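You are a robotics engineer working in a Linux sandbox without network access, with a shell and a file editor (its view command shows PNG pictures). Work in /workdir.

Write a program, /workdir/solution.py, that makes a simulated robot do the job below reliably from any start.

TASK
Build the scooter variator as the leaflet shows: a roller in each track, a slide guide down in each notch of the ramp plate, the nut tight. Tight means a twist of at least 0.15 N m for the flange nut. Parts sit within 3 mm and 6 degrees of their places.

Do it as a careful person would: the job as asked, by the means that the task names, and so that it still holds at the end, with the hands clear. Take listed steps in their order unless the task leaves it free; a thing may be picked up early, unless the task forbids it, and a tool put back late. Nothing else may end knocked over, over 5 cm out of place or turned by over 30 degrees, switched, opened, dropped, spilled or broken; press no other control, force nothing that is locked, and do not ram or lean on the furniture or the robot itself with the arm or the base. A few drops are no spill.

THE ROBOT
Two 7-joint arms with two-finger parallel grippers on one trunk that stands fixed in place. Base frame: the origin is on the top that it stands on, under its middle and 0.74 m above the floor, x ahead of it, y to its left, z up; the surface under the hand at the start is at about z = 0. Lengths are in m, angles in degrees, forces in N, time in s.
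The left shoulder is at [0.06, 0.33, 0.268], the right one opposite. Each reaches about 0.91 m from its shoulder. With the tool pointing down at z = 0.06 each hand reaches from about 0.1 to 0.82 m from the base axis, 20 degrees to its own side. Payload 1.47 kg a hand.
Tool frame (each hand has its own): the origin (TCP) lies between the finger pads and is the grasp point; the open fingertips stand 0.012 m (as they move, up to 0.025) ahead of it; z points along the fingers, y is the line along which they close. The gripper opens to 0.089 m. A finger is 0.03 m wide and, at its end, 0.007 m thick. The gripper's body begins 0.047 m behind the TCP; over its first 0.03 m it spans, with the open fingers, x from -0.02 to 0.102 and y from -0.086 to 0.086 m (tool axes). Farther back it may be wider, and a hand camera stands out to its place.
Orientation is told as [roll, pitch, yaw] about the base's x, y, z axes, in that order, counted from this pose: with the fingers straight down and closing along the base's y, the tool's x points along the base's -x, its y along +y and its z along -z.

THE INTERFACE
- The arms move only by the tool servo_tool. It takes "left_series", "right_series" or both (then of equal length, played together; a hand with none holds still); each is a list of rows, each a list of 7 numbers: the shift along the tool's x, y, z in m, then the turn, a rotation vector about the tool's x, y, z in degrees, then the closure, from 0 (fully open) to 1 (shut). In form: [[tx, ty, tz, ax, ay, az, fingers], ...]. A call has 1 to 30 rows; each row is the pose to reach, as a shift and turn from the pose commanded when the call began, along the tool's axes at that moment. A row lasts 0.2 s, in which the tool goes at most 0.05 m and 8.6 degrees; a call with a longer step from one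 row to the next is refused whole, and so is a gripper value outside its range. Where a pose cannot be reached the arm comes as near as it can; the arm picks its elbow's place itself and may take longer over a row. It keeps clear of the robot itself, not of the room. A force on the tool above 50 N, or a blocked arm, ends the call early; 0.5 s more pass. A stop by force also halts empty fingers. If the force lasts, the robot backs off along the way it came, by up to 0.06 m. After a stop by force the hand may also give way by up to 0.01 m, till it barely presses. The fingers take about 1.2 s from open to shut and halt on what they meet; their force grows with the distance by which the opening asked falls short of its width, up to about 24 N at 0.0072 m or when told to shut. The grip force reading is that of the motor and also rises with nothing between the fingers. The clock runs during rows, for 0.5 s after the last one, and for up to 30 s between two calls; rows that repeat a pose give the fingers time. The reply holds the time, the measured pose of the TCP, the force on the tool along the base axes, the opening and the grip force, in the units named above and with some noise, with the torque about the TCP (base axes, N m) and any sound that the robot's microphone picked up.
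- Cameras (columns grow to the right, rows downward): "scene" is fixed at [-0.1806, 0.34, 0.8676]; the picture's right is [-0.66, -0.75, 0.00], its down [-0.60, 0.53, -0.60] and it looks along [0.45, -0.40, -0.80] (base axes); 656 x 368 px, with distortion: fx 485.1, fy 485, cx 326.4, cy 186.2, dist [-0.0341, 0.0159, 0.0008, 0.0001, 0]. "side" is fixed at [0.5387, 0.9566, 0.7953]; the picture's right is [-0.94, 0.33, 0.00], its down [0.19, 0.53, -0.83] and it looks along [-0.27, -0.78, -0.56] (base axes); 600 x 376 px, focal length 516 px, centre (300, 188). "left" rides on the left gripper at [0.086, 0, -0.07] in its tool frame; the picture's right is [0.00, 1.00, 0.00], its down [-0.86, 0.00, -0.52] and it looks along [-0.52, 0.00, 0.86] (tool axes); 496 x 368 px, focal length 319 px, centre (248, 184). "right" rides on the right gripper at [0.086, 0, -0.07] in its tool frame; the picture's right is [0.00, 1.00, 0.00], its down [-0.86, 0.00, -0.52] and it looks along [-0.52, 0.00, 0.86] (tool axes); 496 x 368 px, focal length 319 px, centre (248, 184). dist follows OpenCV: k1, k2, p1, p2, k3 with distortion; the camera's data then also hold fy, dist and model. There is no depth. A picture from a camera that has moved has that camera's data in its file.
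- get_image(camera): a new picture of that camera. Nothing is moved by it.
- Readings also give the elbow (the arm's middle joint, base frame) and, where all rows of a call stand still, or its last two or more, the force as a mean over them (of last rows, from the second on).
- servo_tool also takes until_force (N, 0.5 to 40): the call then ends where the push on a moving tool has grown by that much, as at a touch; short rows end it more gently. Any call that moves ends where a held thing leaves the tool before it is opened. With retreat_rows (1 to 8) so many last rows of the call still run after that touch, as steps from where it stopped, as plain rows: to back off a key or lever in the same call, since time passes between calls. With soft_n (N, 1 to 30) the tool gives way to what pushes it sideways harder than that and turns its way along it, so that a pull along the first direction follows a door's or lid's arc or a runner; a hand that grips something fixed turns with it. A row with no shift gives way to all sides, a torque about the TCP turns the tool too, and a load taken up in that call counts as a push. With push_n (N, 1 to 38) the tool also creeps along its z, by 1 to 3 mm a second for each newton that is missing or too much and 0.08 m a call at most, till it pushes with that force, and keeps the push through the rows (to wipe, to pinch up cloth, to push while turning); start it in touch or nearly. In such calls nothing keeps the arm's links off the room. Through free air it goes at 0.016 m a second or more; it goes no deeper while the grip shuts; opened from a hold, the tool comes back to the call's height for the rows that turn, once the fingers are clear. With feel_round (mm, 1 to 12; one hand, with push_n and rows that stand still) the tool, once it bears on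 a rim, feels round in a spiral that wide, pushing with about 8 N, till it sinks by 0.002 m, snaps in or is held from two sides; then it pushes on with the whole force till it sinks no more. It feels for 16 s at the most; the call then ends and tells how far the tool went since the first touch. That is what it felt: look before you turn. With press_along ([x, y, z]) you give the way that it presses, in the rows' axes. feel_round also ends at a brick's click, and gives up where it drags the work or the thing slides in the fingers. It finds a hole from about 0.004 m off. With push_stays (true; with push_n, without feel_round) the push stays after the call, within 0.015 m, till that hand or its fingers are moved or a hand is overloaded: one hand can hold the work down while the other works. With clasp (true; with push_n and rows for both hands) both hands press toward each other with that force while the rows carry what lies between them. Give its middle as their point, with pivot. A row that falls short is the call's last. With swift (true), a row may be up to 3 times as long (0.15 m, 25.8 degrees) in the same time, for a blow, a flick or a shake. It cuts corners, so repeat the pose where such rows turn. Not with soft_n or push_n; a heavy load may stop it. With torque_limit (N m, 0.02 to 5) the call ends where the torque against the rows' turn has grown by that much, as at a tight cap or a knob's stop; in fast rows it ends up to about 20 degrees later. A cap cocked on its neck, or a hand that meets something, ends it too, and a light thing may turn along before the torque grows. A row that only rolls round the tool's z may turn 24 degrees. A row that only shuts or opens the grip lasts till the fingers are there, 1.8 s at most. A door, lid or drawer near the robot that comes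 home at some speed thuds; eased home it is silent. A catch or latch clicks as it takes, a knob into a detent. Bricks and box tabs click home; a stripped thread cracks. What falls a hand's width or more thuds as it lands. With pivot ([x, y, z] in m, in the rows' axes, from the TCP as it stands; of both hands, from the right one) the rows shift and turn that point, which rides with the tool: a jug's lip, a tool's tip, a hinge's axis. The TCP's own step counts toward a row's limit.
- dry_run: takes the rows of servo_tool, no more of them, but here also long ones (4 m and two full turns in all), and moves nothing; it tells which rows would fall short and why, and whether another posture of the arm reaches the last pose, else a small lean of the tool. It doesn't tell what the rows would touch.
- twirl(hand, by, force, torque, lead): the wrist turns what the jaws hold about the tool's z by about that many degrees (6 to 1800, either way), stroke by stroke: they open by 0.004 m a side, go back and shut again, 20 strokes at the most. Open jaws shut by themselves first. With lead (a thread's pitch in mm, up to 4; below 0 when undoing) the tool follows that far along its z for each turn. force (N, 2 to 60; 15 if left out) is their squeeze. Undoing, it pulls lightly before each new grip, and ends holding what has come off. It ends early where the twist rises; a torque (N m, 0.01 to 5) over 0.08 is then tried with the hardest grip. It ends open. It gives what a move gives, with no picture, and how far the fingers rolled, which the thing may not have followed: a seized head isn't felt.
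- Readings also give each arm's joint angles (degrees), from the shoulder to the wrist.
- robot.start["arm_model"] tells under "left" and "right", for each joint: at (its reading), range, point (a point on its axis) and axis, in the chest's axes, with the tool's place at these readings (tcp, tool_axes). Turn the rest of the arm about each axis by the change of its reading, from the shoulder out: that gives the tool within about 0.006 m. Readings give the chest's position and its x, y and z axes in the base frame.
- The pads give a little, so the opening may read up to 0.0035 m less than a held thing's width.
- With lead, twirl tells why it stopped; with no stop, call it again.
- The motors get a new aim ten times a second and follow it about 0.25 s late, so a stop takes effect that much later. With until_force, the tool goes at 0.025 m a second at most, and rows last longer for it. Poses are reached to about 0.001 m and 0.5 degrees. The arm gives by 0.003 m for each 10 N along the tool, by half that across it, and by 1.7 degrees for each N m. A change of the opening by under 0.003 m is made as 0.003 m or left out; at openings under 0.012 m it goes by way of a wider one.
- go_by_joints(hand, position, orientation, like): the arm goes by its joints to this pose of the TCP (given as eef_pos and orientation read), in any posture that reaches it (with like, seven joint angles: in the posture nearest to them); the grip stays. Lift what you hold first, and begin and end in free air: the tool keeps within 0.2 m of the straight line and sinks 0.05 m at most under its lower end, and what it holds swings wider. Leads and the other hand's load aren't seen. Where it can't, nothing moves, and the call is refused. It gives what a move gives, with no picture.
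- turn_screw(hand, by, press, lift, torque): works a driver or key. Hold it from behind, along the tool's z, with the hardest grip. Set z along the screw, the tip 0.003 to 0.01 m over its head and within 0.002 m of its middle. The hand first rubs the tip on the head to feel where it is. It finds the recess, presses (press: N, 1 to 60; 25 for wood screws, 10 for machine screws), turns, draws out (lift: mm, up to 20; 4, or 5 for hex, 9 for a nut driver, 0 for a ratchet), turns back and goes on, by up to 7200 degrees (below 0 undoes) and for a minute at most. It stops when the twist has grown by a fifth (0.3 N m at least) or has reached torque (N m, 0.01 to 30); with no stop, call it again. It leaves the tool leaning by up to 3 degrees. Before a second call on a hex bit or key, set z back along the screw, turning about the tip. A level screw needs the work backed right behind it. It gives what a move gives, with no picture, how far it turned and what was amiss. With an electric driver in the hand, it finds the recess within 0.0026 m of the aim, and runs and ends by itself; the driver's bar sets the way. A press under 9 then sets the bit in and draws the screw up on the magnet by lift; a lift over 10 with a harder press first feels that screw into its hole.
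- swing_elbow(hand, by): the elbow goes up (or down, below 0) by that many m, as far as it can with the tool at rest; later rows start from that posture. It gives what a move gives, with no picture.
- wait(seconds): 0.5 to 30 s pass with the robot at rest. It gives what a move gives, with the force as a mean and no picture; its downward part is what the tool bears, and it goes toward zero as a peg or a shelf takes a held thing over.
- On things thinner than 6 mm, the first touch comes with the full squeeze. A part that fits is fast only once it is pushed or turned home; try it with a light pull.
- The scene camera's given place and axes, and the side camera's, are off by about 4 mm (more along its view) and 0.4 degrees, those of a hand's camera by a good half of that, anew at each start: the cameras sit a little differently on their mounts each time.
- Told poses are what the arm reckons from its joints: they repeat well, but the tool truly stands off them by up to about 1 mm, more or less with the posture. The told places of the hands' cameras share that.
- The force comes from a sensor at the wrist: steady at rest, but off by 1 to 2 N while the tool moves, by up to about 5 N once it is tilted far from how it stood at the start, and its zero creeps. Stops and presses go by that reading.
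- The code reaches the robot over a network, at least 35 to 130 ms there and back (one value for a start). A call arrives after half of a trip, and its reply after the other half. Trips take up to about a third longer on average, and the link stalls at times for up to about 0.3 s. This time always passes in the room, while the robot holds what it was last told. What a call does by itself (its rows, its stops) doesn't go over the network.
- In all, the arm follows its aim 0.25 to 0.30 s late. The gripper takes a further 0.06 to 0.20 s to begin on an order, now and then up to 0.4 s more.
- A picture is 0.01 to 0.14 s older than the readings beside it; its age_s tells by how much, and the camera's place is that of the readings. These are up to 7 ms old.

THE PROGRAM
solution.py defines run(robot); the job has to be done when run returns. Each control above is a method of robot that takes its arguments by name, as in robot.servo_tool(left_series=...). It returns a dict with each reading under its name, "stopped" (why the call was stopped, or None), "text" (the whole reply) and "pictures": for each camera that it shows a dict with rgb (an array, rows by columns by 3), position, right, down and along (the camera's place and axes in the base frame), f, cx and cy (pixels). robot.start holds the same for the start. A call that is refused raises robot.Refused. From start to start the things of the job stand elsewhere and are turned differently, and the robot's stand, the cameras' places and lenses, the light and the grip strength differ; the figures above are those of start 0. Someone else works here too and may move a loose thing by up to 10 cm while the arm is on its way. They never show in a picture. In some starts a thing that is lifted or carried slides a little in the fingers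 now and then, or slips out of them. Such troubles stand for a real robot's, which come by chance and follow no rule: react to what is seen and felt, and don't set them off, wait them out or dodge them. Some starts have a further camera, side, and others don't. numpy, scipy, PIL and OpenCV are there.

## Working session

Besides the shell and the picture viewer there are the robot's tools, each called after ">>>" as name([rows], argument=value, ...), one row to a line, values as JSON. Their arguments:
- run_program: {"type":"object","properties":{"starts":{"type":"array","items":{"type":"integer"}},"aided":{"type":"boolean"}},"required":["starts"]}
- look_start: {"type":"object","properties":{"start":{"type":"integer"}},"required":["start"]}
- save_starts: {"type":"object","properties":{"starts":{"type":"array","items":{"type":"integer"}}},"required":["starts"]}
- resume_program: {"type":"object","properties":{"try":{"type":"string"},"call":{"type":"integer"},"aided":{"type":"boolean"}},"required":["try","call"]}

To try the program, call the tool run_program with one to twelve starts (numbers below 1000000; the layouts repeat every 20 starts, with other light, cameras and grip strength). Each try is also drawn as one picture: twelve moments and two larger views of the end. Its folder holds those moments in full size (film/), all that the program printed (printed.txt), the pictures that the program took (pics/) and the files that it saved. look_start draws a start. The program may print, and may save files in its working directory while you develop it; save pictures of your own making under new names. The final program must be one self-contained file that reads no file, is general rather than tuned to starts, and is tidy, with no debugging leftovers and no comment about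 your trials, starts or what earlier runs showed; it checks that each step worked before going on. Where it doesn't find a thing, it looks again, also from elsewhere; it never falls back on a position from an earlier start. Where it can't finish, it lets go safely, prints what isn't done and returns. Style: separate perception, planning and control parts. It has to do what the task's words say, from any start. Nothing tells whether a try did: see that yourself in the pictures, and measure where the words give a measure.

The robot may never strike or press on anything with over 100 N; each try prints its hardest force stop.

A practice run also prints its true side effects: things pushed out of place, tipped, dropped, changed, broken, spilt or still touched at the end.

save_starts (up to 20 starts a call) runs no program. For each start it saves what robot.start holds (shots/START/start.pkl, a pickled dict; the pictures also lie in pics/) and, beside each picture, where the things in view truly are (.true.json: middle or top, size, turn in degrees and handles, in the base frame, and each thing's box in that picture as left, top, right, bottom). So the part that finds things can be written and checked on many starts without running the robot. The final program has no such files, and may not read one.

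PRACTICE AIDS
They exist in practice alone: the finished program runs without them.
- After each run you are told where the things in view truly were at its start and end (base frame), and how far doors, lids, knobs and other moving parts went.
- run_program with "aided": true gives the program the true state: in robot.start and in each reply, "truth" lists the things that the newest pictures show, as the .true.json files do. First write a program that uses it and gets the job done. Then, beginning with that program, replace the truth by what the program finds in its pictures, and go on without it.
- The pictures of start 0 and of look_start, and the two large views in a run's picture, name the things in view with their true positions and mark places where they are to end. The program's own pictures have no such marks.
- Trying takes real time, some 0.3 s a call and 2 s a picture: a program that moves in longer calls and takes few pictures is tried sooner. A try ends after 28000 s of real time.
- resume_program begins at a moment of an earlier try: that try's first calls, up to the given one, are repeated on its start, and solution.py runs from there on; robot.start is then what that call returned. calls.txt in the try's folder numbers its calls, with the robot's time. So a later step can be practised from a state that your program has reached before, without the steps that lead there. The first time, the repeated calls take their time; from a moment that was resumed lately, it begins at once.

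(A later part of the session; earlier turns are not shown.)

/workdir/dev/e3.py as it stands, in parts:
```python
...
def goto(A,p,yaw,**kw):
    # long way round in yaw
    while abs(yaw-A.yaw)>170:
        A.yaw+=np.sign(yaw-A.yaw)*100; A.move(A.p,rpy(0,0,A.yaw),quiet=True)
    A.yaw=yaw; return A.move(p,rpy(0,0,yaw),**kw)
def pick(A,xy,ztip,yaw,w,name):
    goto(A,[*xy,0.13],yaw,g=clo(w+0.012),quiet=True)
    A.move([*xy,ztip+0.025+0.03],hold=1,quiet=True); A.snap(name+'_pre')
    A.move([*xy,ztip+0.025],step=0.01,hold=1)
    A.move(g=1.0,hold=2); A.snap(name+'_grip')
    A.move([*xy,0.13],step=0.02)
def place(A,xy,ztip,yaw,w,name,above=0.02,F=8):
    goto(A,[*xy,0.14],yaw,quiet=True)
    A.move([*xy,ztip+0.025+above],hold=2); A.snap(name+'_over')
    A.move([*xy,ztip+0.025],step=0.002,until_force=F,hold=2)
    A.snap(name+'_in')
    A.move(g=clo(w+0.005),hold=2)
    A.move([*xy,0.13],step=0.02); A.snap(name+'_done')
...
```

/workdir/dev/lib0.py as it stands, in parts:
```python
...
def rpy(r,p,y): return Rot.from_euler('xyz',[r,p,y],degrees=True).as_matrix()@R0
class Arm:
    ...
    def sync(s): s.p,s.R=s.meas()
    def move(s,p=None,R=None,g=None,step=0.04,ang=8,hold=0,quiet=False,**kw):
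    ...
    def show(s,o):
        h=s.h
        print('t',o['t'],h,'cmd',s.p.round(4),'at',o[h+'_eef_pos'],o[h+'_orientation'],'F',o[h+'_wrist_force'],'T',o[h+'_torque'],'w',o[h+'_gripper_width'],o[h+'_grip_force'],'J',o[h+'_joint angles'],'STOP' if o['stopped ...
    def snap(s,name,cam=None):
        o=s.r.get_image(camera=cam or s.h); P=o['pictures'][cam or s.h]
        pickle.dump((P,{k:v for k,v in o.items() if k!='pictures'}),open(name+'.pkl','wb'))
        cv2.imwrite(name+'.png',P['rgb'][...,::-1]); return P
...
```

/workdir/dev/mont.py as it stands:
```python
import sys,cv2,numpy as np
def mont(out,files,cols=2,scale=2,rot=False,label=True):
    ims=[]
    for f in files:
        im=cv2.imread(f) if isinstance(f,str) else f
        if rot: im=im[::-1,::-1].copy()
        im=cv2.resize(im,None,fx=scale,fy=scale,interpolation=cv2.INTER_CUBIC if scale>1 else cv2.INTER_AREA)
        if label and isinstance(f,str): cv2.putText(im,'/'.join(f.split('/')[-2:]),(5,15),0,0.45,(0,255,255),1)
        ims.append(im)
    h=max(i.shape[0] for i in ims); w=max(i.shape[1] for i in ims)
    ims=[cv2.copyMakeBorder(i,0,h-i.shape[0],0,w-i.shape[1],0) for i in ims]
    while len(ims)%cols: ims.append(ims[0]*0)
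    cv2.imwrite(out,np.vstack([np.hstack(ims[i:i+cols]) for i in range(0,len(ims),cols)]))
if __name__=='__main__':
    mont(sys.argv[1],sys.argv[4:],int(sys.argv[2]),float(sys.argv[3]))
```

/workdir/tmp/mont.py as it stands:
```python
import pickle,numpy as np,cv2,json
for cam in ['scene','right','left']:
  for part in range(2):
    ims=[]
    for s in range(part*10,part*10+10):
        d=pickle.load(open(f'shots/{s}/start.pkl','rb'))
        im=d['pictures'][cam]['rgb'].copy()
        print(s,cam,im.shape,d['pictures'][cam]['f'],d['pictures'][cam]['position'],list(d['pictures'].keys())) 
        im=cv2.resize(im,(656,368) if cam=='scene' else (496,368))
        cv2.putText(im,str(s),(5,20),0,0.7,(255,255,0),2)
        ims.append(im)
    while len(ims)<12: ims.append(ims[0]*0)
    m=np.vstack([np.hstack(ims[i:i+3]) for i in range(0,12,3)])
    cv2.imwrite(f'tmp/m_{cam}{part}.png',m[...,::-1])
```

>>> run_program(starts=[0], aided=true)

```text
start 0: the program ran to its end; ended at 170 s after 127 calls; force stops 0; side effects: none; picture: runs/004_start0/film.png
truly, at the start (base frame, m): steel sleeve middle [0.141, 0.016, 0.021], turned -122.0 degrees; roller weight middle [0.232, 0.224, 0.016], turned 2.0 degrees; roller weight middle [0.233, 0.18, 0.016], turned 2.0 degrees; roller weight middle [0.235, 0.136, 0.016], turned 2.0 degrees; roller weight middle [0.289, 0.226, 0.016], turned -178.0 degrees; roller weight middle [0.291, 0.182, 0.016], turned -178.0 degrees; roller weight middle [0.292, 0.138, 0.016], turned -178.0 degrees; ramp plate middle [0.257, -0.235, 0.007], turned 82.0 degrees; slide guide middle [0.302, -0.117, 0.009], turned 58.0 degrees; slide guide middle [0.379, 0.148, 0.009], turned 114.0 degrees; slide guide middle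 [0.387, 0.188, 0.009], turned 148.0 degrees; flange nut middle [0.433, -0.025, 0.006], turned -31.0 degrees; leaflet middle [0.566, -0.015, 0.133], turned -90.0 degrees; roller board middle [0.262, 0.181, 0.004], turned -88.0 degrees; new brake pad middle [0.345, 0.556, 0.031], turned -90.0 degrees
truly, at the end (base frame, m): steel sleeve middle [0.305, -0.01, 0.029], turned -126.0 degrees; roller weight middle [0.281, 0.004, 0.04], turned 150.0 degrees; roller weight middle [0.306, 0.018, 0.04], turned 90.0 degrees; roller weight middle [0.329, 0.004, 0.04], turned -149.0 degrees; roller weight middle [0.329, -0.024, 0.04], turned -29.0 degrees; roller weight middle [0.305, -0.037, 0.04], turned -88.0 degrees; roller weight middle [0.281, -0.024, 0.04], turned 30.0 degrees; ramp plate middle [0.179, -0.27, 0.007], turned 79.0 degrees; slide guide middle [0.302, -0.117, 0.009], turned 58.0 degrees; slide guide middle [0.379, 0.148, 0.009], turned 114.0 degrees; slide guide middle [0.387, 0.188, 0.009], turned 148.0 degrees; flange nut middle [0.433, -0.025, 0.006], turned -31.0 degrees; roller board middle [0.262, 0.181, 0.004], turned -88.0 degrees; leaflet middle [0.566, -0.015, 0.133], turned -90.0 degrees
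0.1, -0.1, -29.9] F [-0.4, 0.0, -0.2] T [0.0, -0.06, 0.0] w 0.0308 0.0 J [43.9, -0.8, 8.7, 141.0, 0.0, 39.8, -97.5]  
t 167.3 right cmd [ 0.305 -0.01   0.13 ] at [0.3051, -0.01, 0.1303] [0.0, -0.1, -29.9] F [-0.8, 0.0, -0.4] T [-0.01, -0.11, 0.0] w 0.0308 0.1 J [43.8, -4.5, 8.8, 139.4, 0.8, 45.0, -98.1]  
t 169.7 right cmd [ 0.3  -0.3   0.25] at [0.299, -0.3001, 0.2498] [0.2, 0.0, 0.0] F [-1.0, 0.2, -0.3] T [-0.03, -0.13, 0.0] w 0.0308 0.1 J [32.4, -52.1, -18.9, 151.7, -14.9, 79.1, -156.6]  
False [{'name': 'steel sleeve', 'centre': [0.305, -0.01, 0.029], 'size': [0.024, 0.024, 0.042], 'yaw': -126.0, 'tilt': 0, 'foot_top_z': [0.008, 0.05]}, {'name': 'roller weight', 'centre': [0.281, 0.004, 0.04], 'size': [0.02, 0.02, 0.015], 'yaw': 150.0, 'tilt': 90, 'foot_top_z': [0.028, 0.052]}, {'name': 'roller weight', 'centre': [0.306, 0.018, 0.04], 'size': [0.02, 0.02, 0.015], 'yaw': 90.0, 'tilt': 90, 'foot_top_z': [0.028, 0.052]}, {'name': 'roller weight', 'centre': [0.329, 0.004, 0.04], 'size': [0.02, 0.02, 0.015], 'yaw': -149.0, 'tilt': 90, 'foot_top_z': [0.03, 0.05]}, {'name': 'roller weight', 'centre': [0.329, -0.024, 0.04], 'size': [0.02, 0.02, 0.015], 'yaw': -29.0, 'tilt': 90, 'foot_top_z': [0.029, 0.051]}, {'name': 'roller weight', 'centre': [0.305, -0.037, 0.04], 'size': [0.02, 0.02, 0.015], 'yaw': -88.0, 'tilt': 90, 'foot_top_z': [0.028, 0.052]}, {'name': 'roller weight', 'centre': [0.281, -0.024, 0.04], 'size': [0.02, 0.02, 0.015], 'yaw': 30.0, 'tilt': 90, 'foot_top_z': [0.029, 0.051]}, {'name': 'ramp plate', 'centre': [0.179, -0.27, 0.007], 'size': [0.097, 0.097, 0.014], 'yaw': 79.0, 'tilt': 0, 'foot_top_z': [0.0, 0.014]}, {'name': 'slide guide', 'centre': [0.302, -0.117, 0.009], 'size': [0.013, 0.016, 0.017], 'yaw': 58.0, 'tilt': 0, 'foot_top_z': [0.0, 0.017]}, {'name':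 'slide guide', 'centre': [0.379, 0.148, 0.009], 'size': [0.013, 0.016, 0.017], 'yaw': 114.0, 'tilt': 0, 'foot_top_z': [0.0, 0.017]}, {'name': 'slide guide', 'centre': [0.387, 0.188, 0.009], 'size': [0.013, 0.016, 0.017], 'yaw': 148.0, 'tilt': 0, 'foot_top_z': [0.0, 0.017]}, {'name': 'flange nut', 'centre': [0.433, -0.025, 0.006], 'size': [0.027, 0.027, 0.012], 'yaw': -31.0, 'tilt': 0, 'foot_top_z': [0.0, 0.012]}, {'name': 'roller board', 'centre': [0.262, 0.181, 0.004], 'size': [0.124, 0.1, 0.009], 'yaw': -88.0, 'tilt': 0, 'foot_top_z': [0.0, 0.009]}, {'name': 'leaflet', 'centre': [0.566, -0.015, 0.133], 'size': [0.42, 0.193, 0.265], 'yaw': -90.0, 'tilt': 0, 'foot_top_z': [0.0, 0.265]}]
```

```bash
cd /workdir; d=$(ls -d runs/* | tail -1); sed 's/ J \[[^]]*\]//' $d/printed.txt | cut -c1-330 | grep -v "^False" | awk 'NR<=24 || /STOP/ || /right/'
```

```text
t 1.4 left cmd [0.3 0.4 0.3] at [0.2999, 0.3998, 0.2997] [-0.1, -0.1, 0.0] F [0.2, 0.8, -0.2] T [-0.1, 0.04, 0.01] w 0.0888 0.1  
t 7.3 right cmd [0.141 0.016 0.057] at [0.1405, 0.0156, 0.0571] [0.0, 0.0, -89.9] F [0.1, -0.1, 0.4] T [0.02, 0.02, 0.0] w 0.036 0.0  
t 8.9 right cmd [0.141 0.016 0.057] at [0.1411, 0.0162, 0.0572] [0.0, 0.0, -89.9] F [0.2, -0.2, 0.3] T [0.0, 0.0, 0.0] w 0.024 23.7  
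t 10.4 right cmd [0.141 0.016 0.13 ] at [0.1405, 0.0154, 0.1306] [0.0, 0.0, -90.0] F [0.1, 0.1, -1.0] T [-0.02, 0.01, 0.0] w 0.024 23.8  
t 13.4 right cmd [ 0.305 -0.01   0.141] at [0.3048, -0.0103, 0.1406] [0.0, 0.0, -89.9] F [-0.1, 0.0, -0.9] T [0.0, -0.01, 0.0] w 0.024 23.7  
t 20.1 right cmd [ 0.305 -0.01   0.085] at [0.305, -0.0106, 0.0851] [0.0, 0.0, -89.9] F [-0.2, 0.3, -0.8] T [0.01, -0.04, 0.0] w 0.024 23.7  
t 22.5 right cmd [ 0.305 -0.01   0.071] at [0.3049, -0.0106, 0.0713] [0.0, 0.0, -89.9] F [-0.1, 0.4, -0.9] T [0.0, -0.03, 0.0] w 0.024 24.0  
t 24.1 right cmd [ 0.305 -0.01   0.071] at [0.3049, -0.0106, 0.0714] [0.0, 0.0, -89.9] F [-0.1, 0.0, 0.1] T [0.01, -0.01, 0.0] w 0.0292 0.0  
t 25.3 right cmd [ 0.305 -0.01   0.13 ] at [0.3046, -0.0101, 0.1302] [0.1, 0.1, -90.0] F [-0.1, 0.2, -0.2] T [-0.02, -0.02, 0.0] w 0.0292 0.1  
t 28.4 right cmd [ 0.3  -0.3   0.25] at [0.2998, -0.3009, 0.2505] [0.1, -0.1, 0.1] F [-0.4, 0.1, 0.0] T [-0.01, -0.05, -0.01] w 0.0292 0.0  
t 33.4 left cmd [0.238  0.1361 0.043 ] at [0.2378, 0.1368, 0.0432] [0.0, 0.0, 2.0] F [0.1, 0.5, -0.1] T [-0.08, 0.02, 0.01] w 0.0272 0.1  
t 35.2 left cmd [0.238  0.1361 0.043 ] at [0.2386, 0.1362, 0.0431] [0.0, 0.0, 2.0] F [0.2, 0.2, 0.2] T [-0.06, -0.01, 0.01] w 0.0148 24.2  
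t 36.9 left cmd [0.238  0.1361 0.13  ] at [0.2377, 0.1361, 0.1303] [0.1, 0.0, 2.0] F [-0.4, 0.6, -0.5] T [-0.11, -0.06, 0.01] w 0.0148 23.8  
t 39.9 left cmd [0.3318 0.0055 0.091 ] at [0.3316, 0.0056, 0.0912] [0.0, -0.1, 29.7] F [0.1, 0.3, -0.3] T [-0.05, 0.0, 0.01] w 0.0148 23.9  
t 43.1 left cmd [0.3318 0.0055 0.071 ] at [0.3318, 0.0047, 0.0718] [0.1, -0.1, 29.7] F [-0.6, -0.1, 2.4] T [0.0, 0.04, 0.03] w 0.0148 24.2  
t 44.8 left cmd [0.3318 0.0055 0.071 ] at [0.3319, 0.0035, 0.0728] [-0.1, -0.1, 29.7] F [-0.2, -3.3, 1.9] T [-0.03, 0.05, 0.04] w 0.0196 0.0  
t 46.0 left cmd [0.3318 0.0055 0.13  ] at [0.3316, 0.006, 0.1301] [0.1, -0.1, 29.8] F [-0.1, 0.5, -0.1] T [-0.07, 0.0, 0.01] w 0.02 0.0  
t 50.6 left cmd [0.236  0.1801 0.043 ] at [0.2355, 0.1799, 0.0428] [0.0, 0.2, 2.0] F [0.0, 0.4, -0.4] T [-0.06, 0.0, 0.01] w 0.0272 0.2  
t 52.4 left cmd [0.236  0.1801 0.043 ] at [0.2355, 0.18, 0.0427] [0.0, 0.2, 2.0] F [0.1, 0.5, -0.2] T [-0.05, 0.02, 0.0] w 0.0148 24.1  
t 54.1 left cmd [0.236  0.1801 0.13  ] at [0.2358, 0.18, 0.1301] [0.1, 0.2, 1.9] F [0.0, 0.3, -0.5] T [-0.05, 0.0, 0.01] w 0.0148 24.3  
t 58.4 left cmd [0.305 0.021 0.091] at [0.3044, 0.0209, 0.0916] [-0.2, 0.0, 89.8] F [-0.3, 0.4, 0.0] T [-0.06, -0.04, 0.02] w 0.0148 24.4  
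t 61.5 left cmd [0.305 0.021 0.071] at [0.3045, 0.0199, 0.0719] [-0.2, 0.0, 89.7] F [-1.0, -1.1, 0.7] T [-0.02, -0.04, -0.01] w 0.0148 23.9  
t 63.0 left cmd [0.305 0.021 0.071] at [0.3039, 0.0195, 0.0723] [-0.3, 0.1, 90.1] F [-3.3, -1.9, 2.7] T [-0.06, -0.07, -0.02] w 0.0196 0.1  
t 64.2 left cmd [0.305 0.021 0.13 ] at [0.3045, 0.0211, 0.1305] [-0.3, 0.1, 90.3] F [-0.2, -0.1, -0.1] T [0.0, -0.03, 0.01] w 0.02 0.2  
t 120.8 left cmd [ 0.305 -0.041  0.071] at [0.3051, -0.0413, 0.0736] [0.1, -0.1, 90.2] F [-0.5, 1.2, -0.2] T [-0.06, -0.01, 0.03] w 0.0152 24.0 STOP stopped in row 12 (left hand): the force on the tool changed by as much as was asked; the commanded pose now lies on the row's line, as far along as the tool got
t 142.1 left cmd [ 0.3318 -0.0255  0.071 ] at [0.332, -0.0252, 0.0729] [0.0, 0.5, 149.9] F [-0.1, 0.4, -0.2] T [-0.03, -0.01, 0.02] w 0.0148 24.1 STOP stopped in row 12 (left hand): the force on the tool changed by as much as was asked; the commanded pose now lies on the row's line, as far along as the tool got
t 153.5 right cmd [ 0.257 -0.235  0.03 ] at [0.257, -0.2361, 0.0303] [-0.1, -0.1, -8.0] F [-0.6, 0.2, -0.3] T [-0.02, -0.08, 0.0] w 0.0384 0.1  
t 155.4 right cmd [ 0.257 -0.235  0.03 ] at [0.2568, -0.2362, 0.0301] [-0.1, -0.1, -8.0] F [-0.5, 0.0, -0.3] T [0.0, -0.07, 0.0] w 0.0 18.1  
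t 157.1 right cmd [ 0.257 -0.235  0.13 ] at [0.2567, -0.2357, 0.1304] [0.0, -0.2, -7.9] F [0.0, 0.1, -0.1] T [-0.02, 0.0, 0.0] w 0.0 18.4  
t 161.7 right cmd [ 0.305  -0.01    0.1145] at [0.3049, -0.0106, 0.114] [-0.1, -0.1, -29.9] F [-0.6, 0.0, -0.3] T [0.0, -0.08, 0.0] w 0.0 18.1  
t 164.4 right cmd [ 0.305  -0.01    0.0795] at [0.3051, -0.0102, 0.1011] [-0.1, -0.1, -29.9] F [-0.8, -0.4, 0.4] T [-0.01, -0.08, 0.0] w 0.0 17.9 STOP stopped in row 10 (right hand): the force on the tool changed by as much as was asked; the commanded pose now lies on the row's line, as far along as the tool got
t 166.3 right cmd [ 0.3051 -0.0102  0.1011] at [0.3051, -0.0102, 0.1011] [-0.1, -0.1, -29.9] F [-0.4, 0.0, -0.2] T [0.0, -0.06, 0.0] w 0.0308 0.0  
t 167.3 right cmd [ 0.305 -0.01   0.13 ] at [0.3051, -0.01, 0.1303] [0.0, -0.1, -29.9] F [-0.8, 0.0, -0.4] T [-0.01, -0.11, 0.0] w 0.0308 0.1  
t 169.7 right cmd [ 0.3  -0.3   0.25] at [0.299, -0.3001, 0.2498] [0.2, 0.0, 0.0] F [-1.0, 0.2, -0.3] T [-0.03, -0.13, 0.0] w 0.0308 0.1  
```

```bash
cd /workdir; d=runs/004_start0; python3 - <<'E'
import cv2,numpy as np,sys
sys.path.insert(0,'dev')
from mont import mont
d='runs/004_start0/'
ims=[cv2.imread(d+n+'.png')[100:368,108:388] for n in ['sleeve_pre','sleeve_grip','sleeve_over','sleeve_in','roller0_pre','roller0_grip','roller0_over','roller0_in','roller4_over','roller4_in','roller5_in','roller5_done']]
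mont('tmp/a.png',ims,4,1.75)
mont('tmp/b.png',[d+n+'.png' for n in ['plate_pre','plate_done']],2,1.5)
E
sed 's/ J \[[^]]*\]//' $d/printed.txt | cut -c1-170 | grep "0.071 *\]" | grep left
```

```text
t 43.1 left cmd [0.3318 0.0055 0.071 ] at [0.3318, 0.0047, 0.0718] [0.1, -0.1, 29.7] F [-0.6, -0.1, 2.4] T [0.0, 0.04, 0.03] w 0.0148 24.2  
t 44.8 left cmd [0.3318 0.0055 0.071 ] at [0.3319, 0.0035, 0.0728] [-0.1, -0.1, 29.7] F [-0.2, -3.3, 1.9] T [-0.03, 0.05, 0.04] w 0.0196 0.0  
t 61.5 left cmd [0.305 0.021 0.071] at [0.3045, 0.0199, 0.0719] [-0.2, 0.0, 89.7] F [-1.0, -1.1, 0.7] T [-0.02, -0.04, -0.01] w 0.0148 23.9  
t 63.0 left cmd [0.305 0.021 0.071] at [0.3039, 0.0195, 0.0723] [-0.3, 0.1, 90.1] F [-3.3, -1.9, 2.7] T [-0.06, -0.07, -0.02] w 0.0196 0.1  
t 82.5 left cmd [0.2782 0.0055 0.071 ] at [0.2785, 0.0046, 0.073] [0.2, 0.1, 150.0] F [1.4, 0.0, 2.5] T [-0.09, 0.01, 0.04] w 0.0148 23.6  
t 84.1 left cmd [0.2782 0.0055 0.071 ] at [0.2789, 0.0042, 0.0729] [0.3, 0.3, 150.0] F [1.1, -0.6, 3.0] T [-0.12, -0.04, 0.05] w 0.02 0.1  
t 102.4 left cmd [ 0.2782 -0.0255  0.071 ] at [0.2786, -0.0261, 0.0728] [0.1, 0.0, 29.8] F [2.0, -1.4, 2.4] T [0.02, 0.01, 0.04] w 0.0148 23.9  
t 103.9 left cmd [ 0.2782 -0.0255  0.071 ] at [0.2789, -0.0267, 0.0734] [-0.1, -0.1, 29.8] F [3.0, -1.2, 3.3] T [0.0, 0.03, 0.0] w 0.0196 0.0  
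t 120.8 left cmd [ 0.305 -0.041  0.071] at [0.3051, -0.0413, 0.0736] [0.1, -0.1, 90.2] F [-0.5, 1.2, -0.2] T [-0.06, -0.01, 0.03] w 0.0152 24.0 STOP stopped in row 12 (le
t 142.1 left cmd [ 0.3318 -0.0255  0.071 ] at [0.332, -0.0252, 0.0729] [0.0, 0.5, 149.9] F [-0.1, 0.4, -0.2] T [-0.03, -0.01, 0.02] w 0.0148 24.1 STOP stopped in row 12 (
```

View /workdir/tmp/a.png

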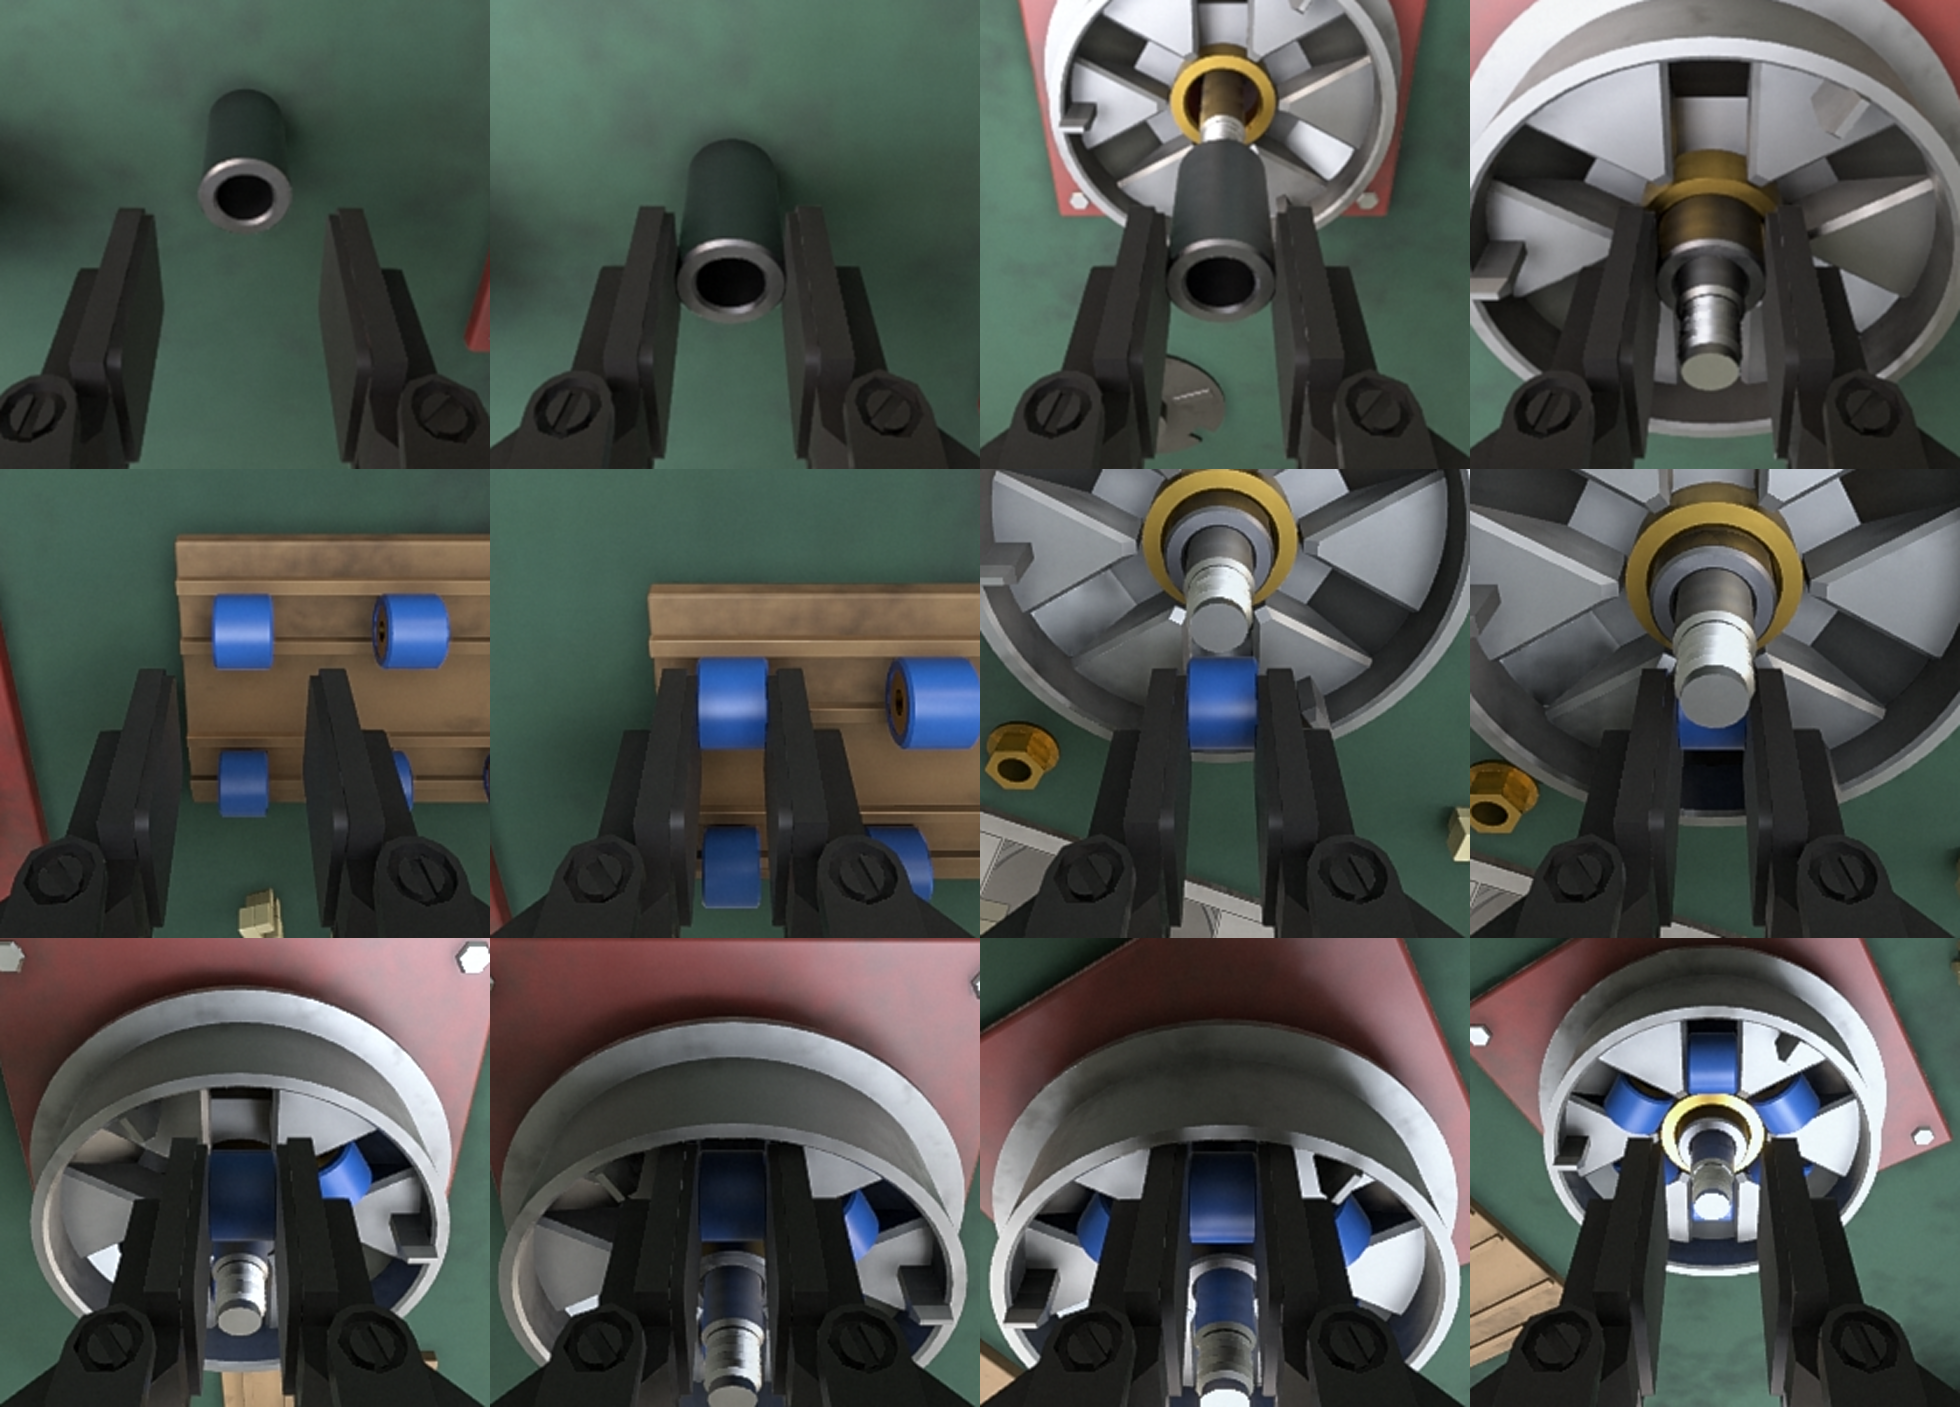

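View /workdir/runs/004_start0/film.png

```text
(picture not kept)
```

```bash
cd /workdir; grep -n -E " 14[4-9]\.| 15[0-3]\." runs/004_start0/calls.txt; python3 - <<'E'
s=open('dev/e3.py').read()
s=s[:s.index('def run')]
s+='''
def truth(robot,name):
    return [t for t in robot.get_image(camera='scene')['truth'] if t['name']==name]
def run(robot):
    L=Arm(robot,'left'); R=Arm(robot,'right'); L.yaw=R.yaw=0
    C=np.array([0.305,-0.010])
    goto(R,[0.257,-0.235,0.13],-8)
    t=truth(robot,'ramp plate')[0]; print(t)
    goto(R,[0.25,-0.25,0.13],t['yaw']-210)
    pick(R,t['centre'][:2],0.005,t['yaw']-210,0.026,'plate')
    place(R,C,0.0545,60-210,0.026,'plate',above=0.035)
    print(truth(robot,'ramp plate'))
    # guide in the right hand, shown to the left camera
    pick(R,[0.302,-0.117],0.011,58-180,0.016,'guide')
    goto(R,[0.25,-0.0,0.25],-90)
    R.move([0.25,0.0,0.25],rpy(0,-40,-90),hold=2)
    g=R.p+R.R@np.array([0,0,0.027])
    print(g)
    goto(L,[0.25,0.3,0.3],0,g=0)
    goto(R,[0.25,0.0,0.25],-90)
    goto(R,[0.305,-0.01,0.14],-122)
    place(R,C+0.0425*np.array([-1,0]),0.0565,0,0.016,'guide')
    print(truth(robot,'slide guide'))
'''
s=s.replace("""    R.move([0.25,0.0,0.25],rpy(0,-40,-90),hold=2)
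    g=R.p+R.R@np.array([0,0,0.027])
    print(g)
    goto(L,[0.25,0.3,0.3],0,g=0)
    goto(R,[0.25,0.0,0.25],-90)
""","""    g=R.p+R.R@np.array([0,0,0.027])
    goto(L,[0.25,0.3,0.3],90,g=0)
    goto(L,[0.25,0.3,0.3],90,g=0)
""").replace("    goto(L,[0.25,0.3,0.3],90,g=0)\n","").replace("    goto(R,[0.25,-0.0,0.25],-90)\n","")
open('dev/e4.py','w').write(s)
E
cat dev/lib0.py dev/e4.py > solution.py; tail -15 solution.py
```

```text
107:107 144.8 s servo_tool
108:108 144.9 s get_image
109:109 149.4 s servo_tool
110:110 150.8 s servo_tool
111:111 152.0 s servo_tool
112:112 152.1 s get_image
113:113 153.5 s servo_tool
def run(robot):
    L=Arm(robot,'left'); R=Arm(robot,'right'); L.yaw=R.yaw=0
    C=np.array([0.305,-0.010])
    goto(R,[0.257,-0.235,0.13],-8)
    t=truth(robot,'ramp plate')[0]; print(t)
    goto(R,[0.25,-0.25,0.13],t['yaw']-210)
    pick(R,t['centre'][:2],0.005,t['yaw']-210,0.026,'plate')
    place(R,C,0.0545,60-210,0.026,'plate',above=0.035)
    print(truth(robot,'ramp plate'))
    # guide in the right hand, shown to the left camera
    pick(R,[0.302,-0.117],0.011,58-180,0.016,'guide')
    g=R.p+R.R@np.array([0,0,0.027])
    goto(R,[0.305,-0.01,0.14],-122)
    place(R,C+0.0425*np.array([-1,0]),0.0565,0,0.016,'guide')
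    print(truth(robot,'slide guide'))
```

```bash
cd /workdir; python3 - <<'E'
s=open('dev/e4.py').read()
s=s.replace("""    g=R.p+R.R@np.array([0,0,0.027])
""","""    goto(R,[0.28,-0.05,0.25],-122)
    g=R.p+R.R@np.array([0,0,0.027])
    Rl=rpy(0,-58.8,-90); al=Rl@np.array([-0.518,0,0.8554]); pl=g-al*0.16-Rl@np.array([0.086,0,-0.07])
    L.move(g=0,hold=1)
    try:
        L.last=robot.go_by_joints(hand='left',position=list(pl+[0,0.08,0]),orientation=[0,-58.8,-90]); L.sync(); L.show(L.last)
        L.move(pl,Rl,hold=2)
        for y in (-90,-180,-270,-225,0):
            goto(R,R.p,y,hold=2); L.snap(f'show{-y}')
        L.move(pl+[0,0.2,0.03])
    except robot.Refused as e: print(e)
""").replace("goto(R,[0.305,-0.01,0.14],-122)","goto(R,[0.305,-0.01,0.14],0)").replace("0.0425*","0.0428*")
open('dev/e4.py','w').write(s)
E
cat dev/lib0.py dev/e4.py > solution.py
```

```text
(no output)
```

>>> resume_program(try="004_start0", call=109, aided=true)

```text
start 0: the program ran to its end; ended at 217 s after 52 calls; force stops 1, the hardest at 60 N; side effects: none; picture: runs/005_start0/film.png
truly, at the start (base frame, m): steel sleeve middle [0.141, 0.016, 0.021], turned -122.0 degrees; roller weight middle [0.232, 0.224, 0.016], turned 2.0 degrees; roller weight middle [0.233, 0.18, 0.016], turned 2.0 degrees; roller weight middle [0.235, 0.136, 0.016], turned 2.0 degrees; roller weight middle [0.289, 0.226, 0.016], turned -178.0 degrees; roller weight middle [0.291, 0.182, 0.016], turned -178.0 degrees; roller weight middle [0.292, 0.138, 0.016], turned -178.0 degrees; ramp plate middle [0.257, -0.235, 0.007], turned 82.0 degrees; slide guide middle [0.302, -0.117, 0.009], turned 58.0 degrees; slide guide middle [0.379, 0.148, 0.009], turned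 114.0 degrees; slide guide middle [0.387, 0.188, 0.009], turned 148.0 degrees; flange nut middle [0.433, -0.025, 0.006], turned -31.0 degrees; leaflet middle [0.566, -0.015, 0.133], turned -90.0 degrees; roller board middle [0.262, 0.181, 0.004], turned -88.0 degrees; new brake pad middle [0.345, 0.556, 0.031], turned -90.0 degrees
truly, at the end (base frame, m): steel sleeve middle [0.305, -0.01, 0.029], turned -126.0 degrees; roller weight middle [0.281, 0.004, 0.04], turned 150.0 degrees; roller weight middle [0.306, 0.018, 0.04], turned 90.0 degrees; roller weight middle [0.329, 0.004, 0.04], turned -149.0 degrees; roller weight middle [0.329, -0.024, 0.04], turned -29.0 degrees; roller weight middle [0.305, -0.037, 0.04], turned -88.0 degrees; roller weight middle [0.281, -0.024, 0.04], turned 30.0 degrees; ramp plate middle [0.179, -0.27, 0.007], turned 79.0 degrees; slide guide middle [0.288, -0.009, 0.054], turned -10.0 degrees; slide guide middle [0.379, 0.148, 0.009], turned 114.0 degrees; slide guide middle [0.387, 0.188, 0.009], turned 148.0 degrees; flange nut middle [0.433, -0.025, 0.006], turned -31.0 degrees; roller board middle [0.262, 0.181, 0.004], turned -88.0 degrees; leaflet middle [0.566, -0.015, 0.133], turned -90.0 degrees
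.0, 134.3, 24.6, 73.0, 29.6]  
t 198.0 right cmd [ 0.28 -0.05  0.25] at [0.2797, -0.0499, 0.2498] [0.0, 0.0, 89.8] F [-0.6, -0.2, -0.4] T [0.03, -0.07, -0.01] w 0.016 23.4 J [-21.5, -49.3, 55.7, 132.8, 39.2, 82.6, 106.4]  
t 200.3 right cmd [ 0.28 -0.05  0.25] at [0.2798, -0.0496, 0.2495] [0.1, -0.1, 134.9] F [-0.5, -0.2, -0.3] T [0.03, -0.06, 0.0] w 0.016 24.2 J [-12.4, -40.7, 51.6, 133.7, 31.7, 76.8, 68.3]  
t 206.0 right cmd [ 0.28 -0.05  0.25] at [0.3012, -0.0561, 0.2523] [-6.0, 0.9, -75.8] F [-0.5, -0.2, -0.9] T [-0.01, -0.06, -0.01] w 0.016 23.7 J [18.6, -19.2, 24.6, 129.5, 11.9, 73.4, -66.6] STOP stopped in row 10 (right hand): the force on the tool passed its limit at 60 N (the readings are from after the stop) (hand on the other arm); the commanded pose is now the measured one
t 208.0 left cmd [0.28   0.2056 0.2903] at [0.2569, 0.1973, 0.2957] [10.8, -57.1, -97.6] F [0.7, -0.1, -0.3] T [-0.04, 0.07, -0.08] w 0.0888 0.0 J [-12.6, -61.8, -8.7, 165.4, 48.7, 90.7, 66.4]  
t 210.7 right cmd [ 0.305 -0.01   0.14 ] at [0.3038, -0.0096, 0.1399] [-0.3, 0.3, 0.1] F [-0.4, -0.3, -0.1] T [0.05, -0.05, 0.0] w 0.016 23.8 J [28.5, -5.8, 24.0, 138.4, 3.2, 47.3, -129.8]  
t 212.9 right cmd [ 0.2622 -0.01    0.1015] at [0.2609, -0.0096, 0.1017] [-0.3, 0.3, -0.1] F [-0.4, -0.2, -0.3] T [0.03, -0.05, 0.0] w 0.016 24.4 J [31.0, -5.7, 27.0, 145.6, 4.1, 39.9, -125.2]  
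t 214.2 right cmd [ 0.2622 -0.01    0.0815] at [0.2614, -0.0097, 0.0955] [-0.3, 0.3, -0.1] F [-0.6, -0.4, -0.3] T [0.06, -0.07, 0.0] w 0.0 19.8 J [30.9, -4.6, 27.1, 145.9, 3.5, 38.7, -124.7] STOP stopped in row 4 (right hand): the held thing left the tool; the commanded pose is now the measured one
t 215.9 right cmd [ 0.2614 -0.0097  0.0955] at [0.2614, -0.0097, 0.0954] [-0.3, 0.3, -0.1] F [-0.5, -0.2, -0.3] T [0.03, -0.06, 0.0] w 0.0208 0.0 J [30.9, -4.6, 27.1, 145.9, 3.5, 38.6, -124.7]  
t 217.0 right cmd [ 0.2622 -0.01    0.13  ] at [0.2615, -0.0097, 0.1298] [-0.2, 0.2, -0.1] F [-0.3, 0.0, -0.4] T [0.0, -0.03, -0.01] w 0.0208 0.2 J [31.4, -9.7, 26.3, 143.9, 6.1, 45.4, -126.9]  
[{'name': 'slide guide', 'centre': [0.288, -0.009, 0.054], 'size': [0.013, 0.016, 0.017], 'yaw': -10.0, 'tilt': 143, 'foot_top_z': [0.041, 0.066]}, {'name': 'slide guide', 'centre': [0.379, 0.148, 0.009], 'size': [0.013, 0.016, 0.017], 'yaw': 114.0, 'tilt': 0, 'foot_top_z': [0.0, 0.017]}, {'name': 'slide guide', 'centre': [0.387, 0.188, 0.009], 'size': [0.013, 0.016, 0.017], 'yaw': 148.0, 'tilt': 0, 'foot_top_z': [0.0, 0.017]}]
```

```bash
cd /workdir; d=runs/005_start0; cut -c1-300 $d/printed.txt; python3 dev/mont.py tmp/a.png 4 1 $d/plate_{pre,grip,over}.png $d/guide_{pre,grip,over}.png $d/show{90,180,270,225}.png
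```

```text
t 150.8 right cmd [ 0.257 -0.235  0.13 ] at [0.2567, -0.2353, 0.1299] [-0.1, -0.2, -7.9] F [-0.5, 0.0, -0.4] T [0.0, -0.07, 0.0] w 0.0292 0.0 J [34.3, -49.5, -9.7, 172.2, -9.0, 57.1, -139.2]  
{'name': 'ramp plate', 'centre': [0.257, -0.235, 0.007], 'size': [0.097, 0.097, 0.014], 'yaw': 82.0, 'tilt': 0, 'foot_top_z': [0.0, 0.014]}
t 154.5 right cmd [ 0.25 -0.25  0.13] at [0.2504, -0.2497, 0.1306] [0.2, 0.0, -128.1] F [-0.5, 0.1, -0.4] T [-0.02, -0.06, 0.0] w 0.0292 0.1 J [8.5, -54.9, 16.8, 173.6, 15.6, 60.9, -41.1]  
t 158.6 right cmd [ 0.257 -0.235  0.03 ] at [0.2566, -0.235, 0.0299] [0.1, 0.0, -128.1] F [-0.6, -0.1, -0.4] T [0.01, -0.09, 0.0] w 0.0384 0.0 J [10.9, -24.4, 23.4, 178.7, 22.0, 25.5, -39.6]  
t 160.7 right cmd [ 0.257 -0.235  0.03 ] at [0.2566, -0.235, 0.0298] [0.2, 0.0, -128.1] F [-0.6, -0.1, -0.5] T [0.01, -0.08, 0.0] w 0.0 18.0 J [10.9, -24.4, 23.4, 178.7, 22.1, 25.4, -39.6]  
t 162.5 right cmd [ 0.257 -0.235  0.13 ] at [0.2568, -0.2354, 0.1299] [0.2, 0.1, -128.1] F [-0.5, 0.0, -0.5] T [0.0, -0.07, -0.01] w 0.0 17.6 J [9.5, -51.0, 18.8, 171.9, 16.9, 58.6, -39.3]  
t 165.7 right cmd [ 0.305  -0.01    0.1145] at [0.3053, -0.01, 0.1145] [0.0, 0.0, -150.0] F [-0.5, 0.0, -0.2] T [0.0, -0.07, 0.0] w 0.0 18.4 J [-0.3, -4.2, 52.8, 140.3, 4.9, 42.3, 18.8]  
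t 168.2 right cmd [ 0.305  -0.01    0.0795] at [0.3052, -0.0103, 0.1012] [0.0, 0.0, -150.0] F [-0.8, -0.5, 1.0] T [0.0, -0.06, 0.0] w 0.0 18.2 J [-0.5, -1.3, 53.1, 141.0, 1.6, 39.8, 21.3] STOP stopped in row 9 (right hand): the force on the tool changed by as much as was asked; the commanded pose no
t 170.1 right cmd [ 0.3052 -0.0103  0.1012] at [0.3052, -0.0103, 0.1012] [0.0, 0.0, -150.0] F [-0.6, -0.2, -0.3] T [0.04, -0.1, 0.0] w 0.0308 0.0 J [-0.5, -1.3, 53.1, 141.0, 1.6, 39.8, 21.3]  
t 171.2 right cmd [ 0.305 -0.01   0.13 ] at [0.3051, -0.0097, 0.13] [0.0, 0.1, -150.0] F [-0.6, 0.0, -0.5] T [0.0, -0.09, -0.01] w 0.0308 0.0 J [0.5, -7.0, 51.8, 139.3, 7.7, 45.3, 16.7]  
[{'name': 'ramp plate', 'centre': [0.179, -0.27, 0.007], 'size': [0.097, 0.097, 0.014], 'yaw': 79.0, 'tilt': 0, 'foot_top_z': [0.0, 0.014]}]
t 175.5 right cmd [ 0.302 -0.117  0.036] at [0.3017, -0.1171, 0.0365] [0.0, -0.1, -122.1] F [-0.5, -0.1, -0.3] T [0.02, -0.06, 0.0] w 0.028 0.0 J [2.9, -4.3, 39.8, 159.0, 6.5, 24.5, -21.2]  
t 177.3 right cmd [ 0.302 -0.117  0.036] at [0.3016, -0.1171, 0.0365] [0.1, -0.1, -122.1] F [-0.6, -0.1, -0.2] T [0.01, -0.09, 0.0] w 0.016 23.5 J [2.9, -4.4, 39.8, 159.0, 6.5, 24.5, -21.2]  
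t 179.0 right cmd [ 0.302 -0.117  0.13 ] at [0.3016, -0.1166, 0.1308] [0.1, -0.1, -122.1] F [-0.5, -0.1, -0.5] T [0.01, -0.07, 0.0] w 0.016 23.7 J [7.6, -24.3, 34.6, 154.1, 18.3, 47.9, -30.6]  
t 180.5 right cmd [ 0.28 -0.05  0.25] at [0.2799, -0.0499, 0.2505] [0.1, -0.2, -122.1] F [-0.4, -0.2, -0.4] T [0.03, -0.06, 0.0] w 0.016 23.9 J [10.6, -28.6, 35.4, 135.0, 17.0, 70.0, -21.3]  
t 182.5 left cmd [0.3007 0.3001 0.2503] at [0.3001, 0.3001, 0.2501] [0.2, 0.0, 0.0] F [0.4, 0.2, -0.5] T [-0.03, 0.07, 0.02] w 0.0888 0.0 J [43.4, -55.2, -26.1, 151.0, -21.6, 82.0, -149.0]  
t 187.5 left cmd [0.2801 0.0856 0.2601] at [0.2801, 0.0856, 0.2601] [0.2, -58.9, -90.2] F [1.0, 0.4, -0.1] T [-0.04, 0.08, -0.12] w 0.0888 0.0 J [-7.2, -50.8, 18.2, 165.5, 76.2, 79.0, 66.9]  
t 189.1 left cmd [0.28   0.0056 0.2603] at [0.2799, 0.0055, 0.2601] [0.0, -58.8, -89.9] F [0.7, 0.9, -0.3] T [-0.11, 0.06, -0.07] w 0.0888 0.1 J [-2.3, -45.8, 33.4, 160.3, 91.2, 68.5, 70.5]  
t 190.9 right cmd [ 0.28 -0.05  0.25] at [0.2876, -0.0526, 0.2505] [-2.4, -0.2, -94.1] F [18.0, 1.0, -2.1] T [-0.24, 1.48, -1.99] w 0.016 24.0 J [14.8, -24.7, 30.2, 133.5, 14.6, 70.6, -48.5]  
t 194.5 right cmd [ 0.28 -0.05  0.25] at [0.2804, -0.05, 0.2507] [0.0, -0.2, 179.9] F [-0.6, -0.2, -0.4] T [0.04, -0.08, -0.01] w 0.016 23.7 J [-2.4, -34.0, 45.0, 134.3, 24.6, 73.0, 29.6]  
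t 198.0 right cmd [ 0.28 -0.05  0.25] at [0.2797, -0.0499, 0.2498] [0.0, 0.0, 89.8] F [-0.6, -0.2, -0.4] T [0.03, -0.07, -0.01] w 0.016 23.4 J [-21.5, -49.3, 55.7, 132.8, 39.2, 82.6, 106.4]  
t 200.3 right cmd [ 0.28 -0.05  0.25] at [0.2798, -0.0496, 0.2495] [0.1, -0.1, 134.9] F [-0.5, -0.2, -0.3] T [0.03, -0.06, 0.0] w 0.016 24.2 J [-12.4, -40.7, 51.6, 133.7, 31.7, 76.8, 68.3]  
t 206.0 right cmd [ 0.28 -0.05  0.25] at [0.3012, -0.0561, 0.2523] [-6.0, 0.9, -75.8] F [-0.5, -0.2, -0.9] T [-0.01, -0.06, -0.01] w 0.016 23.7 J [18.6, -19.2, 24.6, 129.5, 11.9, 73.4, -66.6] STOP stopped in row 10 (right hand): the force on the tool passed its limit at 60 N (the readings are from a
t 208.0 left cmd [0.28   0.2056 0.2903] at [0.2569, 0.1973, 0.2957] [10.8, -57.1, -97.6] F [0.7, -0.1, -0.3] T [-0.04, 0.07, -0.08] w 0.0888 0.0 J [-12.6, -61.8, -8.7, 165.4, 48.7, 90.7, 66.4]  
t 210.7 right cmd [ 0.305 -0.01   0.14 ] at [0.3038, -0.0096, 0.1399] [-0.3, 0.3, 0.1] F [-0.4, -0.3, -0.1] T [0.05, -0.05, 0.0] w 0.016 23.8 J [28.5, -5.8, 24.0, 138.4, 3.2, 47.3, -129.8]  
t 212.9 right cmd [ 0.2622 -0.01    0.1015] at [0.2609, -0.0096, 0.1017] [-0.3, 0.3, -0.1] F [-0.4, -0.2, -0.3] T [0.03, -0.05, 0.0] w 0.016 24.4 J [31.0, -5.7, 27.0, 145.6, 4.1, 39.9, -125.2]  
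t 214.2 right cmd [ 0.2622 -0.01    0.0815] at [0.2614, -0.0097, 0.0955] [-0.3, 0.3, -0.1] F [-0.6, -0.4, -0.3] T [0.06, -0.07, 0.0] w 0.0 19.8 J [30.9, -4.6, 27.1, 145.9, 3.5, 38.7, -124.7] STOP stopped in row 4 (right hand): the held thing left the tool; the commanded pose is now the measured one
t 215.9 right cmd [ 0.2614 -0.0097  0.0955] at [0.2614, -0.0097, 0.0954] [-0.3, 0.3, -0.1] F [-0.5, -0.2, -0.3] T [0.03, -0.06, 0.0] w 0.0208 0.0 J [30.9, -4.6, 27.1, 145.9, 3.5, 38.6, -124.7]  
t 217.0 right cmd [ 0.2622 -0.01    0.13  ] at [0.2615, -0.0097, 0.1298] [-0.2, 0.2, -0.1] F [-0.3, 0.0, -0.4] T [0.0, -0.03, -0.01] w 0.0208 0.2 J [31.4, -9.7, 26.3, 143.9, 6.1, 45.4, -126.9]  
[{'name': 'slide guide', 'centre': [0.288, -0.009, 0.054], 'size': [0.013, 0.016, 0.017], 'yaw': -10.0, 'tilt': 143, 'foot_top_z': [0.041, 0.066]}, {'name': 'slide guide', 'centre': [0.379, 0.148, 0.009], 'size': [0.013, 0.016, 0.017], 'yaw': 114.0, 'tilt': 0, 'foot_top_z': [0.0, 0.017]}, {'name': '
```

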